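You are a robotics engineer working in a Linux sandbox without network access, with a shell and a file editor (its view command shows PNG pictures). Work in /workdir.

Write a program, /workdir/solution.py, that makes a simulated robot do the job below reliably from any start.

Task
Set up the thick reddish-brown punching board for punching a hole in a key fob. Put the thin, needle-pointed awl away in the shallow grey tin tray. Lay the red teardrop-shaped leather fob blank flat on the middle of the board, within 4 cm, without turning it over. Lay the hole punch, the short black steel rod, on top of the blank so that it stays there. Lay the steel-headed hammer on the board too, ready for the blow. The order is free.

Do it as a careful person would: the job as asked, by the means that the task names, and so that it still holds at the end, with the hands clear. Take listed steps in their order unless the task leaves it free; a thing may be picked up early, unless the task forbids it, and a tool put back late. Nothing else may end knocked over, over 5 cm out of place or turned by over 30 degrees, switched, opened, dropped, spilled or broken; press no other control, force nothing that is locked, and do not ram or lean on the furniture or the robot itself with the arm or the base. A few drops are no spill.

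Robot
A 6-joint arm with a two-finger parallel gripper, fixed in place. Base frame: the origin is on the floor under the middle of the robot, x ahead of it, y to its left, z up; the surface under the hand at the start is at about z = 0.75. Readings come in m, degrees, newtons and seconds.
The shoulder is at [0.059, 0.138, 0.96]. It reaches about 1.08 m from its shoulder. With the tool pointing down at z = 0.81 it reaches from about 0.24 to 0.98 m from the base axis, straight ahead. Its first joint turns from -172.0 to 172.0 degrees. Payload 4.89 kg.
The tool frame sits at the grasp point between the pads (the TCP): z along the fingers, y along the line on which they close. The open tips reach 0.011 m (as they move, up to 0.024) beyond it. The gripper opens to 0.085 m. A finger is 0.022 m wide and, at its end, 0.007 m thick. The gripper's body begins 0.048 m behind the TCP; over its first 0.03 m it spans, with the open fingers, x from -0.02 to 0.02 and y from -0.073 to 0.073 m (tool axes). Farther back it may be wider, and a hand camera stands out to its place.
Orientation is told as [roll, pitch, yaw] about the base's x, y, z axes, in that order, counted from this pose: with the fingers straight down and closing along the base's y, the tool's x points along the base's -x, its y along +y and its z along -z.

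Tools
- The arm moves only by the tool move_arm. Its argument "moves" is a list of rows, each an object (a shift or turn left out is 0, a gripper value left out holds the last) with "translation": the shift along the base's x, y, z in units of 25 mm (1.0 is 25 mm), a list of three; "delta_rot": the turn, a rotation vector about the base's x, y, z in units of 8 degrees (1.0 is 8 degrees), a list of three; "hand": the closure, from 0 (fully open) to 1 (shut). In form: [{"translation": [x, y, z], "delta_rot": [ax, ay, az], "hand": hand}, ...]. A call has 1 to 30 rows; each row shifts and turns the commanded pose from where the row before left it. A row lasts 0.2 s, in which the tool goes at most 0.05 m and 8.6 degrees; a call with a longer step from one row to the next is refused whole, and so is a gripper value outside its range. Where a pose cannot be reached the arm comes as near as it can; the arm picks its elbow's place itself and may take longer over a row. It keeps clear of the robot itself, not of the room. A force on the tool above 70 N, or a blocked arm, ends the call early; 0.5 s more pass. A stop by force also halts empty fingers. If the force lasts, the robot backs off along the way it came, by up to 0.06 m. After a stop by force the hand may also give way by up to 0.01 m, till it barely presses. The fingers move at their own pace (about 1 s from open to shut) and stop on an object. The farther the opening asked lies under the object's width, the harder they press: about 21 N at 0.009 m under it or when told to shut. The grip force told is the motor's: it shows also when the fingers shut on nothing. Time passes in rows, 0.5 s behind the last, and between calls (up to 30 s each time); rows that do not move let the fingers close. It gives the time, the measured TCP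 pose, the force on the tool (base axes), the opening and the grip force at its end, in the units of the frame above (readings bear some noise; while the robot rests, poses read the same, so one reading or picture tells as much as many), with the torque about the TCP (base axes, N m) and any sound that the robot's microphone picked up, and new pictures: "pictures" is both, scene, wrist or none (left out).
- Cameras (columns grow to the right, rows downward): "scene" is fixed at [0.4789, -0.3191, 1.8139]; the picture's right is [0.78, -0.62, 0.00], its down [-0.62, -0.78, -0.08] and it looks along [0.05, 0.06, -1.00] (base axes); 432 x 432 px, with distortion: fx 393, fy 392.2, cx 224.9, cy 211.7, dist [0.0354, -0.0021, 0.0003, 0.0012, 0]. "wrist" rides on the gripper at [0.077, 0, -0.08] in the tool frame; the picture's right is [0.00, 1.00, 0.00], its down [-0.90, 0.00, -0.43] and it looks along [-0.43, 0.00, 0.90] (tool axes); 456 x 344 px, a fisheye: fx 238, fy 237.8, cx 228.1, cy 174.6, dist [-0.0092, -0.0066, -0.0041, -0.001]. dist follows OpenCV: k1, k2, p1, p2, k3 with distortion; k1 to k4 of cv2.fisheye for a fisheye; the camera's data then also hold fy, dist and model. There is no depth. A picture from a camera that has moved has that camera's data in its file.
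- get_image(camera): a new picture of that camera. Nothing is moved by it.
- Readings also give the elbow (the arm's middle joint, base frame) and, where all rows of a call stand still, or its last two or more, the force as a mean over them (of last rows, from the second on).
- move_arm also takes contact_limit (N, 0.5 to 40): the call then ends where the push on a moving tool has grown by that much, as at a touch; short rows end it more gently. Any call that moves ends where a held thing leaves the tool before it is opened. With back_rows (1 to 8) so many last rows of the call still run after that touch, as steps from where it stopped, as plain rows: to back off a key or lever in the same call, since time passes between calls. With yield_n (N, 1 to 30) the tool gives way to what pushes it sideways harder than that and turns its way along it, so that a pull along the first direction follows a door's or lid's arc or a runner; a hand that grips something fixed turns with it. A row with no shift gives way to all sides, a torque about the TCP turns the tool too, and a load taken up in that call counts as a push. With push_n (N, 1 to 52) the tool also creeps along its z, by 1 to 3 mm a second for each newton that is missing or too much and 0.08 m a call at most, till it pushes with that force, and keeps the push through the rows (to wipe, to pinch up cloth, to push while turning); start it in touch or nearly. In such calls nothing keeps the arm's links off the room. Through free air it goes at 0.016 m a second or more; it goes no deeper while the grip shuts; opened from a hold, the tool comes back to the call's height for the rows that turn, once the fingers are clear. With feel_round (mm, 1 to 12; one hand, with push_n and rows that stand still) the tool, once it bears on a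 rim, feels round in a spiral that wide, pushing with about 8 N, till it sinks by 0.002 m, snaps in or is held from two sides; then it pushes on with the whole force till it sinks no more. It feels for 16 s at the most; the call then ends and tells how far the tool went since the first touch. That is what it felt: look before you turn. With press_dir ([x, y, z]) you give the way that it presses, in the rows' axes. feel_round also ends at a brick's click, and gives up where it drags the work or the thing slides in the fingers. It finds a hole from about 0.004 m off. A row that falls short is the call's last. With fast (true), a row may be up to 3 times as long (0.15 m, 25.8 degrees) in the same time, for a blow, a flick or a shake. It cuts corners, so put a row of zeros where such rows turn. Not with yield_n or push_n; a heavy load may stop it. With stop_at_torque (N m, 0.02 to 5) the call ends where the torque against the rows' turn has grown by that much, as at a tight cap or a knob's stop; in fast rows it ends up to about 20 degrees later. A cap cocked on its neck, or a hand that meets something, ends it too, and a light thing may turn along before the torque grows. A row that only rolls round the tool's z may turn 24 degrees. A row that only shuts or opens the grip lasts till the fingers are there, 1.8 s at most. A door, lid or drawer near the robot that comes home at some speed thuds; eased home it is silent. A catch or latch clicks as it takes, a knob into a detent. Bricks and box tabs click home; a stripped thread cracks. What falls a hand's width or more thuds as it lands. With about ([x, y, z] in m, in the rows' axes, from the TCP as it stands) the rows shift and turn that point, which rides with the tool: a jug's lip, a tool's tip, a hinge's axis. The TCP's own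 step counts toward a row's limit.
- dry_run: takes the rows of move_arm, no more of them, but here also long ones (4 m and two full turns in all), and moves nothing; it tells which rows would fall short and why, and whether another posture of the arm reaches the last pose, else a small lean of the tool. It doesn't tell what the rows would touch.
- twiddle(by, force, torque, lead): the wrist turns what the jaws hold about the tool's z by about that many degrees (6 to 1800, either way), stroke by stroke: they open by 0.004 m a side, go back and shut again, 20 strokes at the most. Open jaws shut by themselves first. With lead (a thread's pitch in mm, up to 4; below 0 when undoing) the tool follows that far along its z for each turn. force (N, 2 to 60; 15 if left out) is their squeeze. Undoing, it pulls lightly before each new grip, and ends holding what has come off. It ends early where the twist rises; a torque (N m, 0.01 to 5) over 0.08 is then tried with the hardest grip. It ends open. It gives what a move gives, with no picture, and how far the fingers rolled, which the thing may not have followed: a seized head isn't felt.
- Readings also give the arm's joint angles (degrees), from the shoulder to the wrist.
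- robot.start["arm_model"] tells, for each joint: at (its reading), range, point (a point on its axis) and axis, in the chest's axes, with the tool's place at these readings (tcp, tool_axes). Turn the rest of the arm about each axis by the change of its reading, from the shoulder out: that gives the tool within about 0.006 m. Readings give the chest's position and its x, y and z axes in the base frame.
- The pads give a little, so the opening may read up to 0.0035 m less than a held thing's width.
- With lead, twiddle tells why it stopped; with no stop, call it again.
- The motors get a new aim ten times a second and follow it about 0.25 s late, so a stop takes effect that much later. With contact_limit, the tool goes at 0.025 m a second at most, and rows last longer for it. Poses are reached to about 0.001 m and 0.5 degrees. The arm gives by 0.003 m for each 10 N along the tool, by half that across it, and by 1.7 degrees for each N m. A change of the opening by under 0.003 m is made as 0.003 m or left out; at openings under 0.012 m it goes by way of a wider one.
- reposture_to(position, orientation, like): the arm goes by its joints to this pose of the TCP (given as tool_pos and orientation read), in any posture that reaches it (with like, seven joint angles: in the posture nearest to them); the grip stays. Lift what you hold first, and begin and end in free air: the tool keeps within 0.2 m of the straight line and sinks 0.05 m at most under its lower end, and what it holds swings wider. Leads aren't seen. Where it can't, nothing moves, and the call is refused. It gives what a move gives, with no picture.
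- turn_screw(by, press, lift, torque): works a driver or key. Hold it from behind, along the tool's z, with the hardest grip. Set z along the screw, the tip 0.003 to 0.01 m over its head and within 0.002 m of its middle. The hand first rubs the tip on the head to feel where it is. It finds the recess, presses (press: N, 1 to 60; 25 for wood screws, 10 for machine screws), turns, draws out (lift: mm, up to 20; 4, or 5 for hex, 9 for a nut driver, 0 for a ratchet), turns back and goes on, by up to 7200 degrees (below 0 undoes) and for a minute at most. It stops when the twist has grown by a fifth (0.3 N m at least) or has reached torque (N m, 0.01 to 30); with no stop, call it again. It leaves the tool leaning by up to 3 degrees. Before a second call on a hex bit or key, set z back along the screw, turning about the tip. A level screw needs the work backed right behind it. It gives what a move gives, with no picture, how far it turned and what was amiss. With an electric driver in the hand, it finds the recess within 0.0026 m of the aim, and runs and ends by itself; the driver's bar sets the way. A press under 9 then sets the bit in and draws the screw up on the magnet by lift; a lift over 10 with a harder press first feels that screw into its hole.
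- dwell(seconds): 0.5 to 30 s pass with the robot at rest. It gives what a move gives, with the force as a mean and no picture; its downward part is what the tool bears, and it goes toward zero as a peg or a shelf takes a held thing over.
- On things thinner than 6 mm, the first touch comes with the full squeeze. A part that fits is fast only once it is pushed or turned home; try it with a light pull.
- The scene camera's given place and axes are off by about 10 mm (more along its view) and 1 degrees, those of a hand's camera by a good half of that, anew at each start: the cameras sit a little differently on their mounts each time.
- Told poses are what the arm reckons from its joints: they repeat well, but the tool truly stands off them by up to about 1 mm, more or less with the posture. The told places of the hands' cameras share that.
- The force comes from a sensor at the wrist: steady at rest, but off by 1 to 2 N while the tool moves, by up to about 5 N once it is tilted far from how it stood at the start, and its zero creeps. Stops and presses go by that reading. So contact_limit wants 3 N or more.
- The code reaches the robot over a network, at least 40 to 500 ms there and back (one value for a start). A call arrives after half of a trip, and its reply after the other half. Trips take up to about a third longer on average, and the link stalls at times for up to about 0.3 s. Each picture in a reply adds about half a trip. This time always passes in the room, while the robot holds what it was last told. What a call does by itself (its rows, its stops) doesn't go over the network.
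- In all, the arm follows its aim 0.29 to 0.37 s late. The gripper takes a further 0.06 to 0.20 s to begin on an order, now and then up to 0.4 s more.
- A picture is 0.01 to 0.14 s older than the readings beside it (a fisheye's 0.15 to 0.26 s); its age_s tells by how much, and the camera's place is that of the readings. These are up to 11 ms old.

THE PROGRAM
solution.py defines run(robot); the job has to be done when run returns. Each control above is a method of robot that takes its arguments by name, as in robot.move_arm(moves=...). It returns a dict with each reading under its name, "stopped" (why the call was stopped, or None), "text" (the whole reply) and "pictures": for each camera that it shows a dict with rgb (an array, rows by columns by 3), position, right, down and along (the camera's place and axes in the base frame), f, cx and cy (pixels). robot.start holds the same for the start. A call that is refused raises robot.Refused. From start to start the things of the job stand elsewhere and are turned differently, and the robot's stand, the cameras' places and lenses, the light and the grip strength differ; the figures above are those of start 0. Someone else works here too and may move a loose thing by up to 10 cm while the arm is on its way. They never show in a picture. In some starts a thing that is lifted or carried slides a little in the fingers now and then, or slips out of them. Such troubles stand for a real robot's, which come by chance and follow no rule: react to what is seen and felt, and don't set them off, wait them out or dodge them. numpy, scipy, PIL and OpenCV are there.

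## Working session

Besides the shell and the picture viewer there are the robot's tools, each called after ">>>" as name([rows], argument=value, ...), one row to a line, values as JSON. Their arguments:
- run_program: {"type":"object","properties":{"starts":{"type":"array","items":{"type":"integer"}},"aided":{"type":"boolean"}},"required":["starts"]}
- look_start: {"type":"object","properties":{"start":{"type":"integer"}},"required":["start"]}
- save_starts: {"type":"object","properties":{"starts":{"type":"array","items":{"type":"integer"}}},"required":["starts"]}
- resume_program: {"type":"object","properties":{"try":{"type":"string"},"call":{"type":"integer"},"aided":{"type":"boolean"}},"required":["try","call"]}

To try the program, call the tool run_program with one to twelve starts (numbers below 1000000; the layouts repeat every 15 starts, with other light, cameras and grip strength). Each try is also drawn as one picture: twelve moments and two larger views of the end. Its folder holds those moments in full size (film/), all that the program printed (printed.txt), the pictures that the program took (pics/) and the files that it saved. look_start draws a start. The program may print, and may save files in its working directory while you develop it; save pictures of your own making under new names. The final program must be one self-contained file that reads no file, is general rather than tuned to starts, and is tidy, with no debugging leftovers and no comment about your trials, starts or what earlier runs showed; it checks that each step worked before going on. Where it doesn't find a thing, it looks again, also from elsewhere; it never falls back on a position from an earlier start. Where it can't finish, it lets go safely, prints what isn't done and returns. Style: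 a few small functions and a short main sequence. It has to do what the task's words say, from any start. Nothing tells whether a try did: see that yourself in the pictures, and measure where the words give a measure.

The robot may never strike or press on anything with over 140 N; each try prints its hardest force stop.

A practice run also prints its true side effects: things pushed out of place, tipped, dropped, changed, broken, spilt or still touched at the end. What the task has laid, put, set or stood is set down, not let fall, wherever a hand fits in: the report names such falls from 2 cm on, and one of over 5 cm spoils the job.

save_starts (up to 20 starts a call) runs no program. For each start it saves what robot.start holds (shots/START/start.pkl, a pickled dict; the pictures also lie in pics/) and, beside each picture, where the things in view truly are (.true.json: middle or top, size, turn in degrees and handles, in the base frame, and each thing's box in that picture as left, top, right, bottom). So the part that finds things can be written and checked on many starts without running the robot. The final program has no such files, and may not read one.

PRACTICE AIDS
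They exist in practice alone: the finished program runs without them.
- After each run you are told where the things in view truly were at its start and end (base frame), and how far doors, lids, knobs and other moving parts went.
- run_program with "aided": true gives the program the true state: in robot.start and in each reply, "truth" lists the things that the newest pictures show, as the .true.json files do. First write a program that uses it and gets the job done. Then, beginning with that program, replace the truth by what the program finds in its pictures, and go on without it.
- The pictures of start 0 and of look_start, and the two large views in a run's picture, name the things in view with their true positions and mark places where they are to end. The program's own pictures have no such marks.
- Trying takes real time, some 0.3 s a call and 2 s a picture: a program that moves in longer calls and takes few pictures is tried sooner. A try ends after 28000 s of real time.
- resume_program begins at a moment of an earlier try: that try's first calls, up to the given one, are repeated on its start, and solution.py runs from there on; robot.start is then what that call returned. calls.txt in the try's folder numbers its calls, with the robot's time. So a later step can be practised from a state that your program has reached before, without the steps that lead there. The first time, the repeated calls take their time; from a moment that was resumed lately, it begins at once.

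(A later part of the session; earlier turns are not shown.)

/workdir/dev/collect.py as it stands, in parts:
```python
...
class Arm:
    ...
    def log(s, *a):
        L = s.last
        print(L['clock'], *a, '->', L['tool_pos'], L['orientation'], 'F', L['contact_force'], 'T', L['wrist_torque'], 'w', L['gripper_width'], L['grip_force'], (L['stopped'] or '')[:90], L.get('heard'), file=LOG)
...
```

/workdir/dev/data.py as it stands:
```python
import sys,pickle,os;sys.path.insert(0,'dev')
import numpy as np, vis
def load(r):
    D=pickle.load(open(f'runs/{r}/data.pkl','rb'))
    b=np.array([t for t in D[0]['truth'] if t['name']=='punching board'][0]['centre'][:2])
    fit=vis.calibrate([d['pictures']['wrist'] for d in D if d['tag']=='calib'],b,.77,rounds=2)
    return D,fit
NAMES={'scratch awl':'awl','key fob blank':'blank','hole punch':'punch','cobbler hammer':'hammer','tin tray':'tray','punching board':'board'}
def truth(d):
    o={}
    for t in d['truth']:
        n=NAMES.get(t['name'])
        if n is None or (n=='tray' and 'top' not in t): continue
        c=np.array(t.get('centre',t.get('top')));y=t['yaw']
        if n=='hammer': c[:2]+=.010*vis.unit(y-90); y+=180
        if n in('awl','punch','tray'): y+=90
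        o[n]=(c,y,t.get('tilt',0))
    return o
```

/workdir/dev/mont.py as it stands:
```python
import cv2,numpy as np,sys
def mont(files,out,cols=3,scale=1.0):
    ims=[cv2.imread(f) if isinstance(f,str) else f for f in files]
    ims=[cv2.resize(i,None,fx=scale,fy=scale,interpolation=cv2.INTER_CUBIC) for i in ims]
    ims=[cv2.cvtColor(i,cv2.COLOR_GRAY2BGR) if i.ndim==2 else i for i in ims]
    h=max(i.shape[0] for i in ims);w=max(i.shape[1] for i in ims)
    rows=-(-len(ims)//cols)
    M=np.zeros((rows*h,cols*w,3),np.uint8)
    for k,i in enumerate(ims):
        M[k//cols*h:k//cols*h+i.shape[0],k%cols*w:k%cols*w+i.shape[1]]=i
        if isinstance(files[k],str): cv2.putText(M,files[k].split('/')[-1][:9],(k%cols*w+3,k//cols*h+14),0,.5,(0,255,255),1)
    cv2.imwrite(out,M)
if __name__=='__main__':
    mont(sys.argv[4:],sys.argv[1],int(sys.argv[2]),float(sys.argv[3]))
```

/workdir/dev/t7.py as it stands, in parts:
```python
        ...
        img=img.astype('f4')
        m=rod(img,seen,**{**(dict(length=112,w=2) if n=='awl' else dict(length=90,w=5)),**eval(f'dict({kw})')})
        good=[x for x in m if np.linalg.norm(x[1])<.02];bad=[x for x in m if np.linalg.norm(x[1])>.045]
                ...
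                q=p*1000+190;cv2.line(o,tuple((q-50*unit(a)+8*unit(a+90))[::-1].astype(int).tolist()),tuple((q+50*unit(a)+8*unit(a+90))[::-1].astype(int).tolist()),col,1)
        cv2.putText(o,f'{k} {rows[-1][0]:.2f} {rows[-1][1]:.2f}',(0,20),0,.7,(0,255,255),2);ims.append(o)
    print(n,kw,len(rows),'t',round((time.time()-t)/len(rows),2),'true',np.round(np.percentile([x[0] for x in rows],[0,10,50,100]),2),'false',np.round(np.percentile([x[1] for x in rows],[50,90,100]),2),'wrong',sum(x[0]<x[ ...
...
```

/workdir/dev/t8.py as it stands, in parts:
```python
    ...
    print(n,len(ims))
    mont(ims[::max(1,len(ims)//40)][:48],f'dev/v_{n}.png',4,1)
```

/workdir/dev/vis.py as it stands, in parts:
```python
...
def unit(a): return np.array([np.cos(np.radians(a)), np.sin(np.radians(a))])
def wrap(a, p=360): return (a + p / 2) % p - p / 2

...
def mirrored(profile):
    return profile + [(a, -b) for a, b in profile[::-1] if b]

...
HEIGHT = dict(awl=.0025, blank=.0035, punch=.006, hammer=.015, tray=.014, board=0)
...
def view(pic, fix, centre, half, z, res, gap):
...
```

View /workdir/dev/v_awl.png

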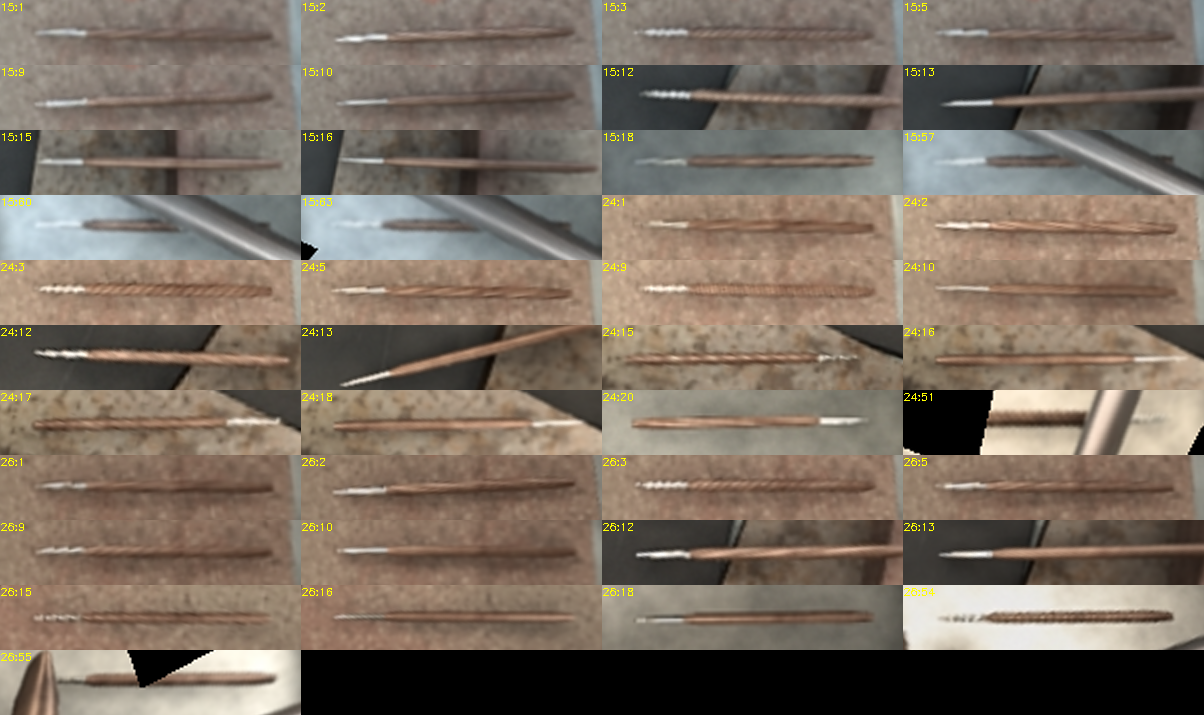

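View /workdir/dev/v_punch.png

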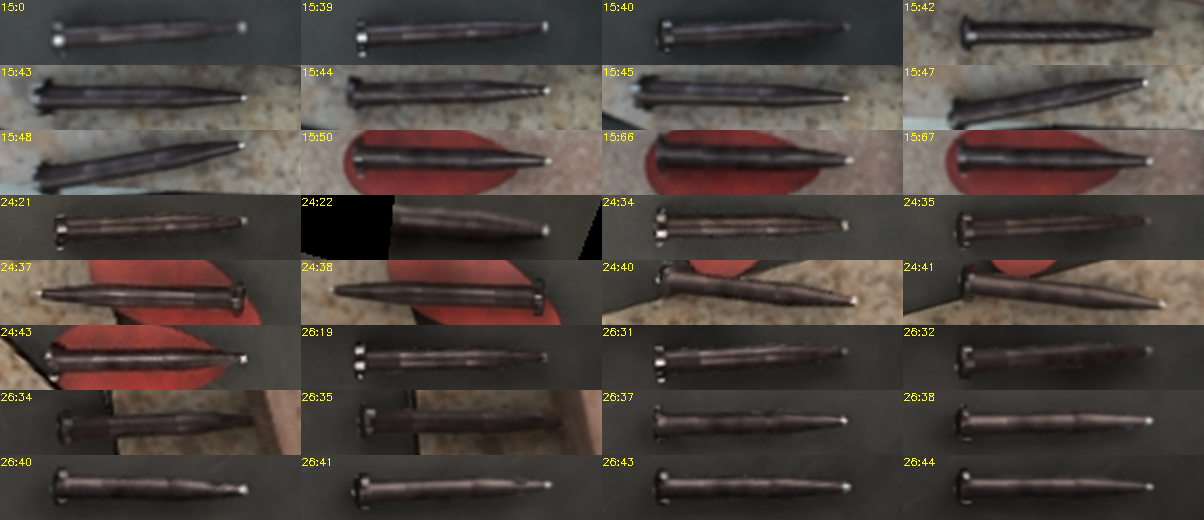

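```bash
cd /workdir && cat > dev/t9.py <<'EOF'
from data import *; from vis import wrap, unit; from mont import mont; from rod import *
np.set_printoptions(linewidth=200,suppress=True)
C=pickle.load(open('dev/cache.pkl','rb'))
for n,keys,rng,W in (('awl',['15:1','15:10','24:9','24:10','26:9','26:10','24:16','26:18','26:54'],(-15,45),8),('punch',['15:0','15:40','24:35','26:32','26:38','15:44','15:67'],(-35,10),11)):
    for k,img,seen,h in C[n]:
        if k not in keys: continue
        L=np.log(img.astype('f4')+20)
        best=None
        for a in h+np.arange(-6,6.1,.5):
          u,v=np.meshgrid(np.arange(*rng),np.arange(-W-4,W+5))
          P=190+u[...,None]*unit(a)+v[...,None]*unit(a+90)
          s=cv2.remap(L,P[...,1].astype('f4'),P[...,0].astype('f4'),cv2.INTER_CUBIC).mean(1)
          e=(np.diff(s,axis=0)**2).sum()
          if best is None or e>best[0]: best=e,s
        s=best[1][4:-4]
        print(n,k,'lum',np.round(s.mean(1)*100).astype(int),'\n      R-G',np.round((s[:,0]-s[:,1])*100).astype(int),' G-B',np.round((s[:,1]-s[:,2])*100).astype(int)[::2])
EOF
python dev/t9.py
```

```text
awl 15:1 lum [493 492 492 492 491 487 481 480 482 479 471 465 468 475 479 480 481] 
      R-G [ 8  8  8  9  9  9 11 12 13 14 14 14 12 10  9  9  9]  G-B [5 5 5 5 6 9 8 6 6]
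awl 15:10 lum [485 483 482 480 479 474 467 472 477 472 462 449 450 460 464 466 468] 
      R-G [ 8  8  8  8  8  9 10 11 12 14 15 14 12 10  9  9 10]  G-B [ 5  5  5  5  6 10  9  6  6]
awl 24:9 lum [507 506 505 500 489 490 497 499 498 486 488 500 504 502 502 504 507] 
      R-G [17 18 18 20 23 25 24 23 22 22 20 17 17 17 17 17 17]  G-B [15 15 19 19 17 16 14 14 14]
awl 24:10 lum [493 493 491 486 474 470 478 484 479 464 470 480 483 483 484 487 492] 
      R-G [18 18 18 20 23 26 25 23 22 22 19 17 17 17 18 18 17]  G-B [16 15 18 19 17 15 14 14 14]
awl 24:16 lum [505 503 501 501 501 498 481 475 496 512 504 481 477 488 491 493 494] 
      R-G [12 12 12 12 12 12 16 21 21 21 21 21 17 13 13 13 13]  G-B [14 15 15 17 17 17 18 16 16]
awl 26:9 lum [485 485 486 485 482 481 484 481 466 450 445 456 467 470 470 470 472] 
      R-G [18 18 19 19 20 21 22 22 24 25 24 21 18 18 19 19 19]  G-B [14 14 15 15 17 18 14 14 14]
awl 26:10 lum [483 483 483 483 480 477 478 471 458 446 444 453 459 460 461 464 469] 
      R-G [19 19 19 19 20 22 23 23 24 24 22 19 18 18 19 19 19]  G-B [14 14 14 16 18 17 13 14 14]
awl 26:18 lum [489 489 489 489 490 472 451 453 477 485 467 467 477 483 484 484 483] 
      R-G [ 4  4  4  4  5  9 17 23 22 21 22 16  9  5  4  4  4]  G-B [ 9  9  9 15 16 17 11  8  8]
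awl 26:54 lum [546 546 547 549 547 522 481 485 488 451 462 518 545 547 546 545 546] 
      R-G [ 3  3  2  3  4  8 17 20 21 24 16  7  3  3  3  3  3]  G-B [ 6  6  6 15 16 16  6  6  6]
punch 15:0 lum [429 428 427 426 421 416 421 440 455 455 453 458 462 457 441 423 418 424 428 430 431 431 431] 
      R-G [-5 -5 -5 -5 -4 -2  0  1  2  3  4  4  5  5  5  4  1 -1 -3 -4 -5 -5 -5]  G-B [-2 -2 -4 -7 -7 -6 -3 -2 -2 -1 -1 -1]
punch 15:40 lum [413 410 406 402 402 411 427 447 464 458 436 426 432 427 410 397 396 397 398 399 400 402 404] 
      R-G [-6 -6 -6 -7 -6 -4 -2  0  1  1  3  4  5  5  6  5  2 -2 -4 -5 -5 -5 -5]  G-B [-3 -3 -3 -5 -8 -7 -3 -2 -1 -1 -1 -1]
punch 15:44 lum [470 466 456 436 420 421 428 432 442 455 456 435 410 408 434 460 469 471 472 474 477 479 482] 
      R-G [1 1 1 2 3 4 4 4 5 5 6 7 8 7 5 4 3 3 3 4 4 4 4]  G-B [ 3  2 -2 -5 -3 -1  0  4  5  6  6  6]
punch 15:67 lum [442 442 441 433 414 395 397 411 429 450 461 448 421 398 392 404 421 431 433 435 436 439 442] 
      R-G [65 63 59 52 43 28 12  6  5  5  5  6  9 18 34 48 54 57 60 62 63 64 66]  G-B [ 0  0 -1 -3 -2 -1 -1 -1  0  0  0  0]
punch 24:35 lum [416 412 409 406 404 405 416 436 438 422 420 438 444 425 406 403 408 410 411 412 412 414 416] 
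      R-G [ 2  2  2  3  5 10 14 14 15 15 14 11 11 12 13 10  6  2  1  1  2  2  2]  G-B [5 6 6 6 6 4 3 4 5 4 4 4]
punch 26:32 lum [397 395 394 392 396 411 428 443 444 428 414 408 405 399 392 390 394 393 391 392 394 396 397] 
      R-G [ 3  3  3  3  4  6  9 10 10 12 13 14 14 15 14 12  8  5  3  3  3  3  3]  G-B [4 4 3 1 1 2 3 5 6 5 5 5]
punch 26:38 lum [436 435 433 432 431 427 421 437 470 483 473 452 429 411 396 384 384 395 401 402 403 405 408] 
      R-G [ 3  3  3  3  3  5  9 12 12 11 12 12 12 12 13 14 11  7  4  3  3  3  3]  G-B [5 5 5 3 2 2 2 3 5 5 5 5]
```

>>> run_program(starts=[18,20,22,28], aided=true)

```text
start 18: the program ran to its end; ended at 368 s after 189 calls; force stops 0; side effects: fob doesn't lie flat; scratch awl was let fall 3 cm into its place; key fob blank was let fall 3 cm into its place; picture: runs/006_start18/film.png
truly, at the start (base frame, m): scratch awl middle [0.91, -0.169, 0.778], turned -83.0 degrees; tin tray top [0.562, -0.511, 0.75], turned 172.0 degrees; key fob blank middle [0.499, -0.303, 0.752], turned -132.0 degrees; punching board middle [0.874, -0.189, 0.767], turned -90.0 degrees; hole punch middle [0.503, -0.152, 0.756], turned -90.0 degrees; cobbler hammer middle [0.403, -0.597, 0.765], turned -90.0 degrees; zip slider middle [0.716, 0.159, 0.833], slid to 0.0 (shut 0.0, open 0.119); strap end middle [0.677, 0.143, 0.801], turned to -2.0 degrees (shut -70.0, open 70.0); pouch mouth middle [0.777, 0.107, 0.807], turned to -0.0 degrees (shut 0.0, open 26.0); strap end middle [0.684, 0.295, 0.82], turned to -2.5 degrees (shut -70.0, open 70.0); zip slider middle [0.794, 0.072, 0.818], slid to 0.0 (shut 0.0, open 0.122); zip slider middle [0.725, 0.322, 0.842], slid to 0.0 (shut 0.0, open 0.139); leather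 pouch middle [0.771, 0.112, 0.791], turned -7.0 degrees; wrist strap middle [0.672, 0.143, 0.737]; pouch mouth middle [0.802, 0.269, 0.844], turned to -0.0 degrees (shut 0.0, open 26.0); leather pouch middle [0.796, 0.267, 0.825], turned -1.0 degrees
truly, at the end (base frame, m): scratch awl middle [0.746, -0.163, 0.761], turned -7.0 degrees; tin tray top [0.562, -0.511, 0.75], turned 172.0 degrees; key fob blank middle [0.744, -0.147, 0.769], turned 92.0 degrees; punching board middle [0.874, -0.189, 0.767], turned -90.0 degrees; hole punch middle [0.721, -0.143, 0.764], turned 174.0 degrees; cobbler hammer middle [0.832, -0.192, 0.791], turned -88.0 degrees; strap end middle [0.677, 0.143, 0.801], turned to -2.2 degrees (shut -70.0, open 70.0); zip slider middle [0.716, 0.159, 0.833], slid to 0.0 (shut 0.0, open 0.119); pouch mouth middle [0.777, 0.107, 0.807], turned to -0.0 degrees (shut 0.0, open 26.0); wrist strap middle [0.673, 0.143, 0.737]; leather pouch middle [0.771, 0.112, 0.791], turned -7.0 degrees; wax lump middle [0.784, -0.297, 0.78], turned -95.0 degrees; steel plate middle [0.808, -0.24, 0.754], turned -90.0 degrees
truly, parts that move: zip slider slides from 0 (shut) to 119 (open) mm: 0 at the start, 0 to 0 on the way, 0 at the end; strap end turns from -70 (shut) to 70 (open) degrees: -2 at the start, -2 to -2 on the way, -2 at the end; pouch mouth turns from 0 (shut) to 26 (open) degrees: -0 at the start, -0 to -0 on the way, -0 at the end; strap end turns from -70 (shut) to 70 (open) degrees: -2.5 at the start, -2.5 to -2.5 on the way, -2.5 at the end; zip slider slides from 0 (shut) to 122 (open) mm: 0 at the start, 0 to 0 on the way, 0 at the end; zip slider slides from 0 (shut) to 139 (open) mm: 0 at the start, 0 to 0 on the way, 0 at the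 end; pouch mouth turns from 0 (shut) to 26 (open) degrees: -0 at the start, -0 to -0 on the way, -0 at the end; strap end turns from -70 (shut) to 70 (open) degrees: -1.5 at the start, -2.2 to 0 on the way, -2.2 at the end

start 20: the program ran to its end; ended at 359 s after 184 calls; force stops 0; side effects: none; picture: runs/006_start20/film.png
truly, at the start (base frame, m): scratch awl middle [0.91, -0.118, 0.778], turned -83.0 degrees; tin tray top [0.56, -0.43, 0.75], turned -90.0 degrees; key fob blank middle [0.489, -0.228, 0.752], turned -105.0 degrees; punching board middle [0.874, -0.139, 0.767], turned -90.0 degrees; hole punch middle [0.503, -0.102, 0.756], turned -90.0 degrees; cobbler hammer middle [0.403, -0.547, 0.765], turned -90.0 degrees; strap end middle [0.677, 0.193, 0.801], turned to -2.0 degrees (shut -70.0, open 70.0); zip slider middle [0.716, 0.209, 0.833], slid to 0.0 (shut 0.0, open 0.119); pouch mouth middle [0.777, 0.157, 0.807], turned to -0.0 degrees (shut 0.0, open 26.0); leather pouch middle [0.771, 0.162, 0.791], turned -7.0 degrees; wrist strap middle [0.672, 0.193, 0.737]; wrist strap middle [0.852, 0.163, 0.814]; pouch mouth middle [0.879, 0.113, 0.803], turned to -0.0 degrees (shut 0.0, open 26.0); zip slider middle [0.761, 0.275, 0.792], slid to -0.0 (shut 0.0, open 0.133); strap end middle [0.684, 0.345, 0.82], turned to -2.5 degrees (shut -70.0, open 70.0); strapless pouch middle [0.878, 0.114, 0.786], turned 31.0 degrees
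truly, at the end (base frame, m): scratch awl middle [0.562, -0.428, 0.754], turned 90.0 degrees; tin tray top [0.56, -0.43, 0.75], turned -90.0 degrees; key fob blank middle [0.879, -0.138, 0.777], turned 91.0 degrees; punching board middle [0.874, -0.139, 0.767], turned -90.0 degrees; hole punch middle [0.88, -0.128, 0.785], turned 0.0 degrees; cobbler hammer middle [0.831, -0.14, 0.791], turned -88.0 degrees; wax lump middle [0.775, -0.251, 0.78], turned -90.0 degrees; strap end middle [0.677, 0.193, 0.801], turned to -2.2 degrees (shut -70.0, open 70.0); steel plate middle [0.808, -0.19, 0.754], turned -90.0 degrees; zip slider middle [0.716, 0.209, 0.833], slid to 0.0 (shut 0.0, open 0.119); tin tray middle [0.56, -0.43, 0.757], turned -90.0 degrees; pouch mouth middle [0.776, 0.157, 0.807], turned to -0.0 degrees (shut 0.0, open 26.0); wrist strap middle [0.673, 0.193, 0.737]; leather pouch middle [0.771, 0.162, 0.791], turned -7.0 degrees
truly, parts that move: strap end turns from -70 (shut) to 70 (open) degrees: -2 at the start, -2 to -2 on the way, -2 at the end; zip slider slides from 0 (shut) to 119 (open) mm: 0 at the start, 0 to 0 on the way, 0 at the end; pouch mouth turns from 0 (shut) to 26 (open) degrees: -0 at the start, -0 to -0 on the way, -0 at the end; pouch mouth turns from 0 (shut) to 26 (open) degrees: -0 at the start, -0 to -0 on the way, -0 at the end; zip slider slides from 0 (shut) to 133 (open) mm: -0 at the start, -0 to -0 on the way, -0 at the end; strap end turns from -70 (shut) to 70 (open) degrees: -2.5 at the start, -2.5 to -2.5 on the way, -2.5 at the end; strap end turns from -70 (shut) to 70 (open) degrees: -1.5 at the start, -2.2 to 0 on the way, -2.2 at the end; pouch mouth turns from 0 (shut) to 26 (open) degrees: -0 at the start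, -0 to -0 on the way, -0 at the end

start 22: the program crashed; ended at 20 s after 7 calls; force stops 0; side effects: none; picture: runs/006_start22/film.png
truly, at the start (base frame, m): scratch awl middle [0.91, -0.219, 0.778], turned -83.0 degrees; tin tray top [0.56, -0.53, 0.75], turned -90.0 degrees; key fob blank middle [0.436, -0.387, 0.752], turned -52.0 degrees; punching board middle [0.874, -0.239, 0.767], turned -90.0 degrees; hole punch middle [0.503, -0.202, 0.756], turned -90.0 degrees; cobbler hammer middle [0.403, -0.647, 0.765], turned -90.0 degrees; wax lump middle [0.775, -0.351, 0.78], turned -90.0 degrees; steel plate middle [0.808, -0.29, 0.754], turned -90.0 degrees; strap end middle [0.677, 0.093, 0.801], turned to -2.0 degrees (shut -70.0, open 70.0); pouch mouth middle [0.777, 0.057, 0.807], turned to -0.0 degrees (shut 0.0, open 26.0); zip slider middle [0.716, 0.109, 0.833], slid to 0.0 (shut 0.0, open 0.119); leather pouch middle [0.771, 0.062, 0.791], turned -7.0 degrees; tin tray middle [0.56, -0.53, 0.757], turned -90.0 degrees; pouch mouth middle [0.879, 0.013, 0.803], turned to -0.0 degrees (shut 0.0, open 26.0); wrist strap middle [0.672, 0.093, 0.737]; wrist strap middle [0.852, 0.063, 0.814]
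truly, at the end (base frame, m): scratch awl middle [0.91, -0.219, 0.778], turned -83.0 degrees; tin tray top [0.56, -0.53, 0.75], turned -90.0 degrees; key fob blank middle [0.436, -0.387, 0.752], turned -52.0 degrees; punching board middle [0.874, -0.239, 0.767], turned -90.0 degrees; hole punch middle [0.503, -0.202, 0.756], turned -90.0 degrees; cobbler hammer middle [0.403, -0.647, 0.765], turned -90.0 degrees; steel plate middle [0.808, -0.29, 0.754], turned -90.0 degrees; wax lump middle [0.775, -0.351, 0.78], turned -90.0 degrees; wrist strap middle [1.056, -0.199, 0.765]; strap end middle [1.086, -0.222, 0.797], turned to -1.5 degrees (shut -70.0, open 70.0); pouch mouth middle [1.072, -0.126, 0.811], turned to -0.0 degrees (shut 0.0, open 26.0); wrist strap middle [1.065, -0.278, 0.758]; wrist strap middle [1.028, -0.071, 0.794]; wrist strap middle [0.936, -0.017, 0.779]; wrist strap middle [1.079, -0.189, 0.764]; wrist strap middle [0.907, -0.439, 0.76]
truly, parts that move: strap end turns from -70 (shut) to 70 (open) degrees: -2 at the start, -2 to -1.5 on the way, -1.5 at the end; pouch mouth turns from 0 (shut) to 26 (open) degrees: -0 at the start, -0 to -0 on the way, -0 at the end; zip slider slides from 0 (shut) to 119 (open) mm: 0 at the start, 0 to 0 on the way, 0 at the end; pouch mouth turns from 0 (shut) to 26 (open) degrees: -0 at the start, -0 to -0 on the way, -0 at the end; pouch mouth turns from 0 (shut) to 26 (open) degrees: -0 at the start, -0 to -0 on the way, -0 at the end; zip slider slides from 0 (shut) to 109 (open) mm: -0 at the start, -0 to -0 on the way, -0 at the end; strap end turns from -70 (shut) to 70 (open) degrees: -1.5 at the start, -1.5 to -1.5 on the way, -1.5 at the end; strap end turns from -70 (shut) to 70 (open) degrees: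 -0.9 at the start, -0.9 to -0.9 on the way, -0.9 at the end
Traceback (most recent call last):
  File "solution.py", line 103, in run
    a.go([*p, 1.02], 0, still=2, pictures='wrist', tag='survey')
    ~~~~^^^^^^^^^^^^^^^^^^^^^^^^^^^^^^^^^^^^^^^^^^^^^^^^^^^^^^^^
  File "solution.py", line 36, in go
    s.last = s.r.move_arm(moves=rows[i:i + 30], pictures=pics if i + 30 >= len(rows) else 'none', **kw)
             ~~~~~~~~~~~~^^^^^^^^^^^^^^^^^^^^^^^^^^^^^^^^^^^^^^^^^^^^^^^^^^^^^^^^^^^^^^^^^^^^^^^^^^^^^^
Refused: row 1 steps farther than a row can; nothing moved

start 28: the program ran to its end; ended at 370 s after 194 calls; force stops 0; side effects: none; picture: runs/006_start28/film.png
truly, at the start (base frame, m): scratch awl middle [0.91, -0.118, 0.778], turned -83.0 degrees; tin tray top [0.507, -0.351, 0.75], turned 86.0 degrees; key fob blank middle [0.448, -0.166, 0.752], turned -21.0 degrees; punching board middle [0.874, -0.139, 0.767], turned -90.0 degrees; hole punch middle [0.503, -0.102, 0.756], turned -90.0 degrees; cobbler hammer middle [0.408, -0.673, 0.765], turned -99.0 degrees; tin tray middle [0.507, -0.351, 0.757], turned 86.0 degrees; wax lump middle [0.775, -0.251, 0.78], turned -90.0 degrees; steel plate middle [0.808, -0.19, 0.754], turned -90.0 degrees; ring tab middle [0.794, -0.44, 0.753], turned 10.0 degrees; wrist strap tab middle [0.65, -0.593, 0.753], turned -90.0 degrees
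truly, at the end (base frame, m): scratch awl middle [0.506, -0.349, 0.754], turned 86.0 degrees; tin tray top [0.507, -0.351, 0.75], turned 86.0 degrees; key fob blank middle [0.88, -0.139, 0.778], turned 91.0 degrees; punching board middle [0.874, -0.139, 0.767], turned -90.0 degrees; hole punch middle [0.881, -0.126, 0.785], turned 1.0 degrees; cobbler hammer middle [0.832, -0.139, 0.791], turned -88.0 degrees; tin tray middle [0.507, -0.351, 0.757], turned 86.0 degrees; wax lump middle [0.775, -0.251, 0.78], turned -90.0 degrees; strap end middle [0.677, 0.193, 0.801], turned to -2.3 degrees (shut -70.0, open 70.0); zip slider middle [0.716, 0.209, 0.833], slid to 0.0 (shut 0.0, open 0.119); steel plate middle [0.808, -0.19, 0.754], turned -90.0 degrees; pouch mouth middle [0.776, 0.157, 0.807], turned to -0.0 degrees (shut 0.0, open 26.0); wrist strap middle [0.673, 0.193, 0.737]; leather pouch middle [0.771, 0.162, 0.791], turned -7.0 degrees
truly, parts that move: strap end turns from -70 (shut) to 70 (open) degrees: -1.5 at the start, -2.3 to 0 on the way, -2.3 at the end; pouch mouth turns from 0 (shut) to 26 (open) degrees: -0 at the start, -0 to -0 on the way, -0 at the end; zip slider slides from 0 (shut) to 109 (open) mm: -0 at the start, -0 to -0 on the way, -0 at the end; strap end turns from -70 (shut) to 70 (open) degrees: -1.5 at the start, -1.6 to -1.5 on the way, -1.6 at the end; strap end turns from -70 (shut) to 70 (open) degrees: -0.9 at the start, -1 to -0.9 on the way, -1 at the end; pouch mouth turns from 0 (shut) to 26 (open) degrees: -0 at the start, -0 to -0 on the way, -0 at the end; pouch mouth turns from 0 (shut) to 26 (open) degrees: -0 at the start, -0 to -0 on the way, 0 at the end; zip slider slides from 0 (shut) to 122 (open) mm: 0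 at the start, 0 to 0 on the way, 0 at the end
```

```bash
cd /workdir && cat > dev/cache.py <<'EOF'
from data import *; from vis import *
import glob
# one record per wrist picture with open fingers
for r in sys.argv[1:]:
    D,fit=load(r)
    b=truth(D[0])['board'][0][:2]
    recs=[dict(key=f'{r.split("start")[1]}:{i}',tag=d['tag'],pic=d['pictures']['wrist'],gap=d['gripper_width'],tool=np.array(d['tool_pos']),truth=truth(d)) for i,d in enumerate(D) if 'wrist' in d['pictures']]
    pickle.dump(dict(fit=fit,board=b,recs=recs),open(f'dev/c_{r}.pkl','wb'))
    print(r,np.round(fit[:3]*1000,1),np.round(np.degrees(fit[3:6]),2),fit[6].round(4),len(recs))
EOF
rm dev/cache.pkl; python dev/cache.py 005_start15 005_start24 005_start26 006_start18 006_start20 006_start28
cat > dev/t10.py <<'EOF'
from data import *; from vis import *
import glob
np.set_printoptions(linewidth=200,suppress=True)
def col(img,o=12):
    L=np.log(img+o); return np.dstack([L.mean(2),L[...,0]-L[...,1],L[...,1]-L[...,2]])
for f in sorted(glob.glob('dev/c_*.pkl')):
    C=pickle.load(open(f,'rb')); fit=C['fit']
    r=[r for r in C['recs'] if r['tag']=='calib'][0]
    img,seen=view(r['pic'],fit,C['board'],.08,.776,.001,.085); B=np.median(col(img)[seen],0)
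    print(f,'board',np.round(B*100))
    for n,pts in dict(awl=[(a,0) for a in range(-20,45,3)],punch=[(a,b) for a in range(-35,25,3) for b in(-3,0,3)],blank=[(a,b) for a in range(-25,10,3) for b in(-12,12)]).items():
        out=[]
        for r in C['recs']:
            if n not in r['truth'] or r['gap']<.08 or not r['tag'].startswith(('hover','look','check')): continue
            c,h,t=r['truth'][n]
            if np.linalg.norm(c[:2]-r['tool'][:2])>.05: continue
            img,seen=view(r['pic'],fit,c,.07,c[2],.001,.085); L=col(img)
            best=None
            for dh in (range(-6,7) if n=='awl' else [0]):
              for db in (range(-3,4) if n=='awl' else [0]):
                P=np.rint(70+np.array([a*unit(h+dh)+(b+db)*unit(h+dh+90) for a,b in pts])).astype(int)
                v=np.median(L[P[:,0],P[:,1]],0)
                if best is None or v[1]+v[2]>best[1]+best[2]: best=v
            out.append(best-B)
        out=np.array(out)*100
        print('   ',n,len(out),'min',np.round(out.min(0)),'med',np.round(np.median(out,0)),'max',np.round(out.max(0)))
EOF
python dev/t10.py
```

```text
005_start15 [-2.5  7.4  8.5] [ 0.05 -0.35 -0.1 ] 0.7745 68
005_start24 [-7.9  2.4 -2. ] [-0.32  0.36 -0.23] 0.7744 55
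005_start26 [-0.   2.  -0.5] [-0.04 -0.05  0.84] 0.7746 59
006_start18 [-2.5  4.7  2. ] [0.38 0.09 0.17] 0.7747 53
006_start20 [-7.2 -1.2 -1.5] [-0.09  0.8  -0.46] 0.7748 52
006_start28 [0.2 8.  2.4] [ 0.12  0.47 -0.  ] 0.7743 58
dev/c_005_start15.pkl board [500.   6.   6.]
    awl 8 min [-61.  -1.  -2.] med [-35.   8.   5.] max [-18.   9.   6.]
    punch 8 min [-101.   -2.  -11.] med [-78.  -1.  -9.] max [-69.   1.  -8.]
    blank 13 min [-63.  52.  -8.] med [-47.  67.  -5.] max [-38.  72.  -4.]
dev/c_005_start24.pkl board [508.  16.  15.]
    awl 8 min [-53.   4.   2.] med [-37.   8.   5.] max [-20.  11.   8.]
    punch 7 min [-105.   -1.  -10.] med [-88.   1. -10.] max [-73.   3.  -9.]
    blank 14 min [-58.  40.  -7.] med [-43.  53.  -7.] max [-17.  71.  -4.]
dev/c_005_start26.pkl board [487.  17.  16.]
    awl 7 min [-50.   8.   4.] med [-41.   9.   5.] max [-28.  10.   5.]
    punch 9 min [-106.   -4.  -13.] med [-78.  -2. -13.] max [-47.  -0. -12.]
    blank 10 min [-56.  57.  -7.] med [-45.  68.  -6.] max [-31.  72.  -6.]
dev/c_006_start18.pkl board [513.  14.  15.]
    awl 18 min [-58.   7.  -7.] med [-43.  10.   3.] max [-30.  65.   5.]
    punch 8 min [-101.   -4.  -13.] med [-82.  -1. -12.] max [-73.  15.  -8.]
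    blank 8 min [-60.  49.  -8.] med [-49.  61.  -6.] max [-37.  63.  -6.]
dev/c_006_start20.pkl board [531.  15.  12.]
    awl 7 min [-76.   6.   2.] med [-53.   8.   6.] max [-20.  12.   8.]
    punch 7 min [-109.   -2.  -11.] med [-97.  -0. -10.] max [-86.   3.  -9.]
    blank 9 min [-58.  38.  -7.] med [-40.  56.  -5.] max [-19.  68.  -5.]
dev/c_006_start28.pkl board [500.  14.  12.]
    awl 8 min [-43.   6.   2.] med [-29.   8.   4.] max [ 5. 10.  5.]
    punch 8 min [-89.  -2. -11.] med [-74.  -1. -10.] max [-67.   0.  -9.]
    blank 9 min [-56.  53.  -7.] med [-33.  57.  -6.] max [-30.  68.  -5.]
```

```bash
cd /workdir && cat > dev/m2.py <<'EOF'
import cv2, numpy as np
from vis import unit, mirrored, OUT as O0
OUT=dict(O0)
OUT['awl']=mirrored([(-46,2.6),(46,2.6)])
OUT['punch']=mirrored([(-48,8.5),(-43,8.5),(-43,6),(15,5.5),(47,2.8)])
RES = dict(awl=.001, blank=.0015, punch=.001, hammer=.002, tray=.002, board=.003)
TINT=dict(awl=(-.4,.085,.045),punch=(-.82,-.01,-.11),blank=(-.43,.6,-.06))
def colour(img):
    L=np.log(img+12); return np.dstack([L.mean(2),L[...,0]-L[...,1],L[...,1]-L[...,2]]).astype('f4')
def samples(name,sp=2.5):
    pts = np.array(OUT[name], float) / 1000
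    P, N = [], []
    for p, q in zip(pts, np.roll(pts, -1, 0)):
        n = max(1, round(np.linalg.norm(q - p) / RES[name] / sp))
        P += [p + (q - p) * (i + .5) / n for i in range(n)]
        N += [np.degrees(np.arctan2(*(q - p)[::-1])) + 90] * n
    return np.array(P), np.array(N)
def shift(a,d):
    return cv2.warpAffine(a,np.float32([[1,0,-d[1]],[0,1,-d[0]]]),a.shape[1::-1])
def responses(name,img,seen,ref,wl=.1,eps=.03,din=2,dout=3,sig=.8):
    L=cv2.GaussianBlur(colour(img),(0,0),sig)
    d=np.linalg.norm((L-ref-TINT[name])*[wl,1,1],axis=2).astype('f4')
    ok=cv2.erode(seen.astype('u1'),np.ones((7,7)))
    R=[]
    for a in range(0,360,15):
        i,o=shift(d,-din*unit(a)),shift(d,dout*unit(a))
        R.append((o-i)/(o+i+eps)*ok)
    return R
def match(name,R,top=4,sp=2.5,kmin=1.,kend=0,step=3):
    P,N=samples(name,sp); res=RES[name]; n=len(R[0])
    side=(P[:,1]>0).astype(int)
    r=int(np.linalg.norm(P,axis=1).max()/res)+2
    R=[np.pad(x,r) for x in R]
    best=np.full((n,n),-9,'f4'); ang=best.copy()
    for h in np.arange(0,360,step):
        q=np.rint((P[:,:1]*unit(h)+P[:,1:]*unit(h+90))/res).astype(int)+r
        S=np.zeros((2,n,n),'f4')
        for (i,j),a,k in zip(q,np.rint((N+h)/15).astype(int)%24,side): S[k]+=R[a][i:i+n,j:j+n]
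        s=2*(kmin*S.min(0)+(1-kmin)*S.mean(0))/len(P)
        ang[s>best]=h; best=np.maximum(best,s)
    out=[]
    for _ in range(top):
        i,j=np.unravel_index(best.argmax(),best.shape)
        out.append((float(best[i,j]),(np.array([i,j])-n//2)*res,ang[i,j]))
        cv2.circle(best,(int(j),int(i)),int(r*.9),-9,-1)
    return out
EOF
cat > dev/ev.py <<'EOF'
from data import *; from vis import view, wrap, unit, HEIGHT, project; from mont import mont
import m2, glob, time, inspect
from multiprocessing import Pool
cv2=m2.cv2; cv2.setNumThreads(1)
n=sys.argv[1]
CASES=[]
for f in sorted(glob.glob('dev/c_*.pkl')):
    C=pickle.load(open(f,'rb')); fit=C['fit']
    r=[r for r in C['recs'] if r['tag']=='calib'][0]
    img,seen=view(r['pic'],fit,C['board'],.08,.776,.001,.085); ref=np.median(m2.colour(img)[seen],0)
    for r in C['recs']:
        if r['gap']<.08 or n not in r['truth']: continue
        c,h,t=r['truth'][n]
        if np.linalg.norm(c[:2]-r['tool'][:2])>.08: continue
        z=(.776 if c[2]>.768 else .75)+HEIGHT[n]
        img,seen=view(r['pic'],fit,c,.16,z,m2.RES[n],r['gap'])
        CASES.append((r['key'],r['tag'],img,seen,ref,h))
def one(a):
    i,kw=a; k,tag,img,seen,ref,h=CASES[i]
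    pick=lambda f:{x:v for x,v in kw.items() if x in inspect.signature(f).parameters}
    m=m2.match(n,m2.responses(n,img,seen,ref,**pick(m2.responses)),**pick(m2.match))
    good=[x for x in m if np.linalg.norm(x[1])<.03];bad=[x for x in m if np.linalg.norm(x[1])>.06]
    return good[:1],bad[:1]
for kw in sys.argv[2:]:
    t=time.time()
    with Pool(2) as p: res=p.map(one,[(i,eval(f'dict({kw})')) for i in range(len(CASES))])
    rows=[];ims=[]
    for (k,tag,img,seen,ref,h),(good,bad) in zip(CASES,res):
        rows.append((good[0][0] if good else 0,bad[0][0] if bad else 0,k,np.linalg.norm(good[0][1]) if good else 1,wrap(good[0][2]-h) if good else 0))
        o=(img*seen[...,None]).astype('u1')[:,:,::-1].copy()
        for x,col in((good,(0,255,0)),(bad,(255,0,255))):
            for s,p,a in x:
                Q=np.array(m2.OUT[n])/1000; q=(p+Q[:,:1]*unit(a)+Q[:,1:]*unit(a+90))/m2.RES[n]+len(o)//2
                cv2.polylines(o,[np.rint(q[:,::-1]).astype('i4')],True,col,1)
        o=cv2.resize(o,(260,260),interpolation=cv2.INTER_AREA)
        cv2.putText(o,f'{k} {rows[-1][0]:.2f} {rows[-1][1]:.2f}',(0,16),0,.55,(0,255,255),1);ims.append(o)
    P=lambda j,q,d=2:np.round(np.percentile([abs(x[j]) for x in rows],q),d)
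    print(n,kw,len(rows),'t',round((time.time()-t)/len(rows)*2,2),'true',P(0,[0,5,10,25,50]),'false',P(1,[50,90,100]),'wrong',sum(x[0]<x[1] for x in rows),'err',P(3,[50,90],4),'flip',sum(abs(x[4])>90 for x in rows))
    mont([ims[i] for i in np.argsort([x[0] for x in rows])[:5]]+[ims[i] for i in np.argsort([-x[1] for x in rows])[:5]],f'dev/v_{n}.png',5,1)
EOF
python dev/ev.py awl "" ; python dev/ev.py punch ""; python dev/mont.py dev/v.png 1 1 dev/v_awl.png dev/v_punch.png
```

```text
awl  89 t 0.32 true [0.   0.15 0.22 0.35 0.41] false [0.13 0.24 0.37] wrong 4 err [0.0143 0.0229] flip 35
punch  59 t 0.34 true [0.17 0.24 0.28 0.32 0.37] false [0.08 0.11 0.24] wrong 0 err [0.003  0.0103] flip 13
```

View /workdir/dev/v.png

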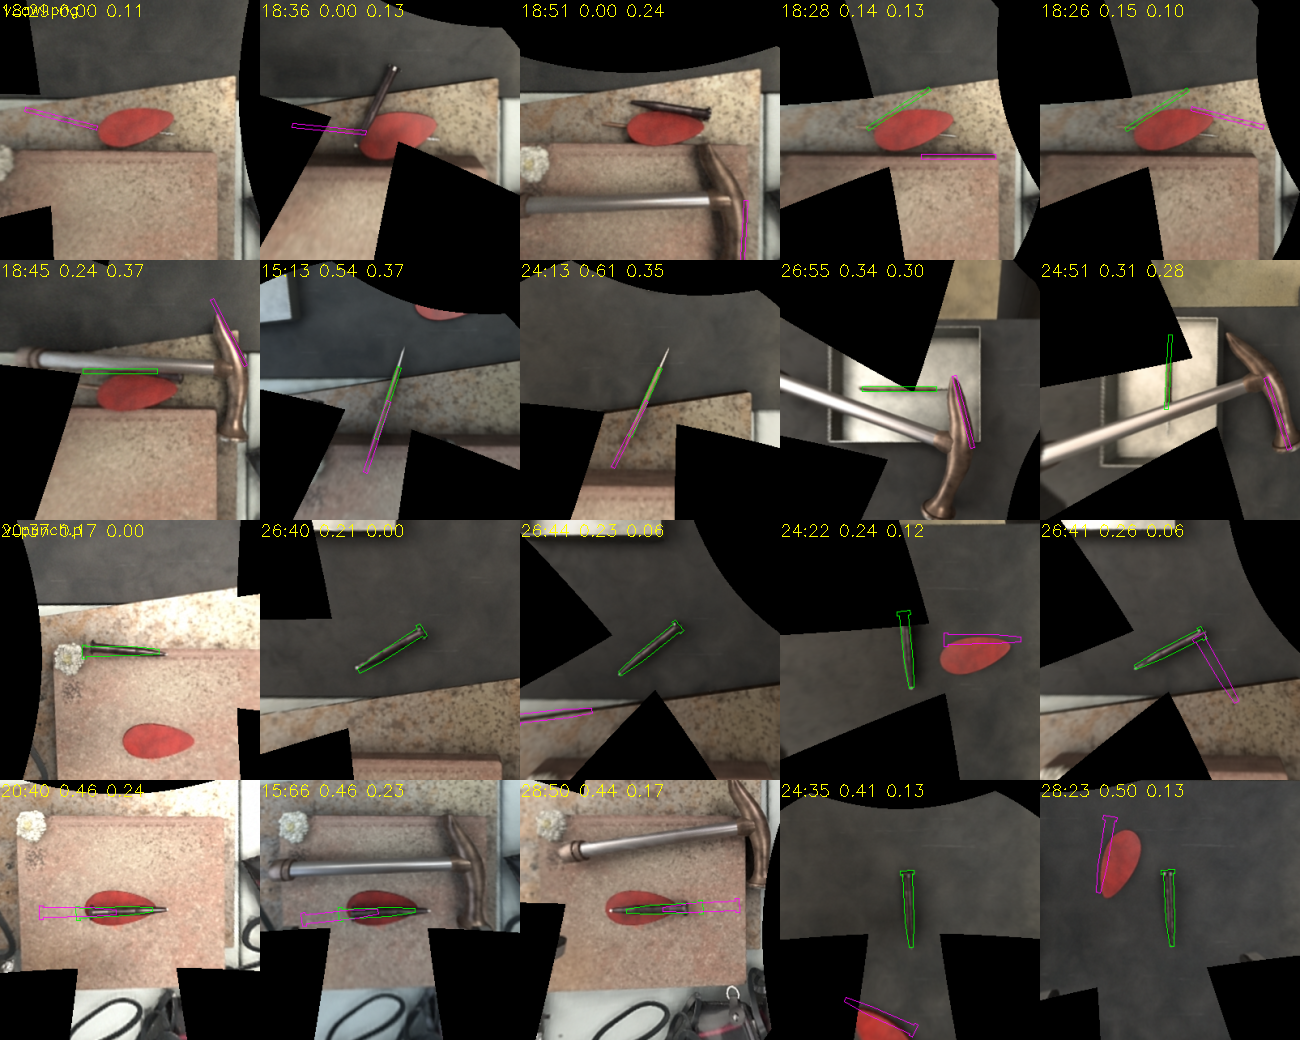

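```bash
cd /workdir && python - <<'EOF'
import re
s=open('dev/m2.py').read()
s=s.replace("sig=.8):","sig=.8,dmax=9,we=0,e2=.03):")
s=s.replace("    ok=cv2.erode","    d=d.clip(0,dmax)\n    gx,gy=np.gradient(L*np.float32([1,2.5,1.25]),axis=(0,1)); Z=((gx+1j*gy)**2).sum(2)/((gx*gx+gy*gy).sum(2)+e2**2)\n    ok=cv2.erode")
s=s.replace("R.append((o-i)/(o+i+eps)*ok)","R.append((((o-i)/(o+i+eps)*(1-we)+we*(Z*np.exp(-2j*np.radians(a))).real)*ok).astype('f4'))")
open('dev/m2.py','w').write(s)
s=open('dev/ev.py').read()
s=s.replace("        c,h,t=r['truth'][n]\n","        c,h,t=r['truth'][n]\n        k=r['key'].split(':')\n        if n=='awl' and (k[0]=='18' and int(k[1])>24 or r['key'] in ('15:57','15:60','15:63','24:51','26:55')): continue\n")
s=s.replace(">.06]",">.075]")
open('dev/ev.py','w').write(s)
EOF
python dev/ev.py awl "" dmax=.15 dmax=.12 dmax=.15,wl=.05 dmax=.15,wl=.03  dmax=.15,wl=.05,din=1.5 dmax=.15,wl=.05,din=2.5,dout=2.5 dmax=.15,wl=.05,eps=.015 dmax=.15,wl=.05,we=.2; python dev/ev.py punch dmax=.2 dmax=.15 dmax=.15,wl=.05 dmax=.15,wl=.05,din=3 dmax=.15,wl=.05,din=3,we=.3 dmax=.2,din=3,we=.3 dmax=.2,din=3,we=.5
```

```text
awl  74 t 0.33 true [0.3  0.31 0.35 0.38 0.42] false [0.1  0.16 0.25] wrong 0 err [0.0142 0.0169] flip 30
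awl dmax=.15 74 t 0.34 true [0.29 0.31 0.34 0.38 0.42] false [0.1  0.15 0.24] wrong 0 err [0.0142 0.0172] flip 28
awl dmax=.12 74 t 0.33 true [0.26 0.3  0.31 0.36 0.4 ] false [0.1  0.15 0.23] wrong 0 err [0.0143 0.0176] flip 31
awl dmax=.15,wl=.05 74 t 0.34 true [0.34 0.35 0.38 0.41 0.45] false [0.09 0.15 0.25] wrong 0 err [0.0149 0.0174] flip 27
awl dmax=.15,wl=.03 74 t 0.34 true [0.35 0.36 0.38 0.42 0.45] false [0.09 0.16 0.26] wrong 0 err [0.0147 0.0172] flip 32
awl dmax=.15,wl=.05,din=1.5 74 t 0.34 true [0.19 0.33 0.34 0.36 0.41] false [0.08 0.12 0.23] wrong 0 err [0.0147 0.0176] flip 30
awl dmax=.15,wl=.05,din=2.5,dout=2.5 74 t 0.36 true [0.23 0.34 0.36 0.39 0.44] false [0.09 0.15 0.24] wrong 0 err [0.0144 0.0167] flip 31
awl dmax=.15,wl=.05,eps=.015 74 t 0.37 true [0.38 0.4  0.42 0.46 0.5 ] false [0.1  0.16 0.27] wrong 0 err [0.0148 0.0176] flip 27
awl dmax=.15,wl=.05,we=.2 74 t 0.37 true [0.37 0.39 0.41 0.45 0.49] false [0.16 0.26 0.36] wrong 0 err [0.0149 0.017 ] flip 30
punch dmax=.2 59 t 0.39 true [0.16 0.18 0.19 0.25 0.32] false [0.   0.1  0.11] wrong 0 err [0.0032 0.0163] flip 14
punch dmax=.15 59 t 0.38 true [0.14 0.15 0.17 0.23 0.32] false [0.   0.09 0.11] wrong 0 err [0.003  0.0082] flip 15
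punch dmax=.15,wl=.05 59 t 0.39 true [0.15 0.17 0.18 0.24 0.33] false [0.   0.1  0.12] wrong 0 err [0.0022 0.0082] flip 15
punch dmax=.15,wl=.05,din=3 59 t 0.38 true [0.23 0.28 0.29 0.35 0.4 ] false [0.   0.11 0.13] wrong 0 err [0.003  0.0102] flip 12
punch dmax=.15,wl=.05,din=3,we=.3 59 t 0.39 true [0.33 0.39 0.41 0.45 0.49] false [0.18 0.23 0.26] wrong 0 err [0.0022 0.0055] flip 13
punch dmax=.2,din=3,we=.3 59 t 0.39 true [0.35 0.39 0.4  0.46 0.49] false [0.17 0.23 0.25] wrong 0 err [0.0022 0.0042] flip 13
punch dmax=.2,din=3,we=.5 59 t 0.36 true [0.41 0.46 0.49 0.53 0.56] false [0.3  0.35 0.38] wrong 0 err [0.0022 0.0041] flip 13
```

```bash
cd /workdir && python - <<'EOF'
s=open('dev/m2.py').read()
s=s.replace("blank=.0015, punch=.001,","blank=.0015, punch=.00125,")
s=s.replace("wl=.1,eps=.03,din=2,dout=3,sig=.8,dmax=9,we=0,e2=.03","wl=.05,eps=.02,din=2.2,dout=2.8,sig=.8,dmax=.2,we=.25,e2=.03,sm=0")
s=s.replace("    d=np.linalg.norm((L-ref-TINT[name])","    if name not in TINT: we=1\n    if name=='blank': wl,eps,dmax=wl*2,eps*2,dmax*3\n    d=np.linalg.norm((L-ref-TINT.get(name,0))")
s=s.replace("    ok=cv2.erode","    if sm: Z=cv2.GaussianBlur(Z.real,(0,0),sm)+1j*cv2.GaussianBlur(Z.imag,(0,0),sm)\n    ok=cv2.erode")
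open('dev/m2.py','w').write(s)
EOF
for n in awl punch blank; do python dev/ev.py $n ""; done; for n in hammer tray board; do python dev/ev.py $n kmin=0,sm=.7,e2=.02 kmin=.5,sm=.7,e2=.02 kmin=.5,sm=0,e2=.02 "" ; done;  python dev/mont.py dev/v.png 1 .9 dev/v_blank.png dev/v_hammer.png dev/v_tray.png
```

```text
awl  74 t 0.32 true [0.39 0.42 0.43 0.48 0.52] false [0.19 0.28 0.4 ] wrong 0 err [0.0146 0.0161] flip 25
punch  59 t 0.19 true [0.32 0.36 0.38 0.43 0.48] false [0.16 0.22 0.26] wrong 0 err [0.0025 0.0063] flip 14
blank  83 t 0.11 true [0.13 0.59 0.61 0.68 0.74] false [0.09 0.15 0.19] wrong 0 err [0.0021 0.006 ] flip 1
hammer kmin=0,sm=.7,e2=.02 52 t 0.18 true [0.31 0.47 0.49 0.55 0.61] false [0.27 0.34 0.39] wrong 0 err [0.0028 0.0072] flip 0
hammer kmin=.5,sm=.7,e2=.02 52 t 0.18 true [0.3  0.45 0.47 0.52 0.59] false [0.25 0.33 0.38] wrong 0 err [0.0028 0.006 ] flip 0
hammer kmin=.5,sm=0,e2=.02 52 t 0.18 true [0.31 0.49 0.5  0.55 0.61] false [0.27 0.36 0.38] wrong 0 err [0.0028 0.0063] flip 0
hammer  52 t 0.18 true [0.28 0.46 0.47 0.5  0.57] false [0.24 0.33 0.35] wrong 0 err [0.0028 0.0071] flip 0
tray kmin=0,sm=.7,e2=.02 15 t 0.14 true [0.   0.33 0.51 0.67 0.82] false [0.32 0.37 0.37] wrong 1 err [0.     0.0028] flip 5
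tray kmin=.5,sm=.7,e2=.02 15 t 0.14 true [0.29 0.4  0.49 0.61 0.8 ] false [0.23 0.27 0.33] wrong 1 err [0.002  0.0028] flip 6
tray kmin=.5,sm=0,e2=.02 15 t 0.14 true [0.3  0.42 0.53 0.65 0.87] false [0.25 0.28 0.34] wrong 1 err [0.     0.0028] flip 8
tray  15 t 0.13 true [0.29 0.39 0.49 0.6  0.81] false [0.21 0.26 0.3 ] wrong 1 err [0.     0.0028] flip 3
board kmin=0,sm=.7,e2=.02 88 t 0.09 true [0.   0.   0.   0.   0.36] false [0.17 0.26 0.34] wrong 36 err [0.0201 1.    ] flip 33
board kmin=.5,sm=.7,e2=.02 88 t 0.09 true [0.   0.   0.   0.   0.31] false [0.13 0.21 0.24] wrong 31 err [0.0212 1.    ] flip 40
board kmin=.5,sm=0,e2=.02 88 t 0.09 true [0.   0.   0.   0.   0.35] false [0.15 0.23 0.27] wrong 28 err [0.0212 1.    ] flip 36
board  88 t 0.08 true [0.   0.   0.   0.   0.28] false [0.13 0.21 0.31] wrong 29 err [0.0228 1.    ] flip 40
```

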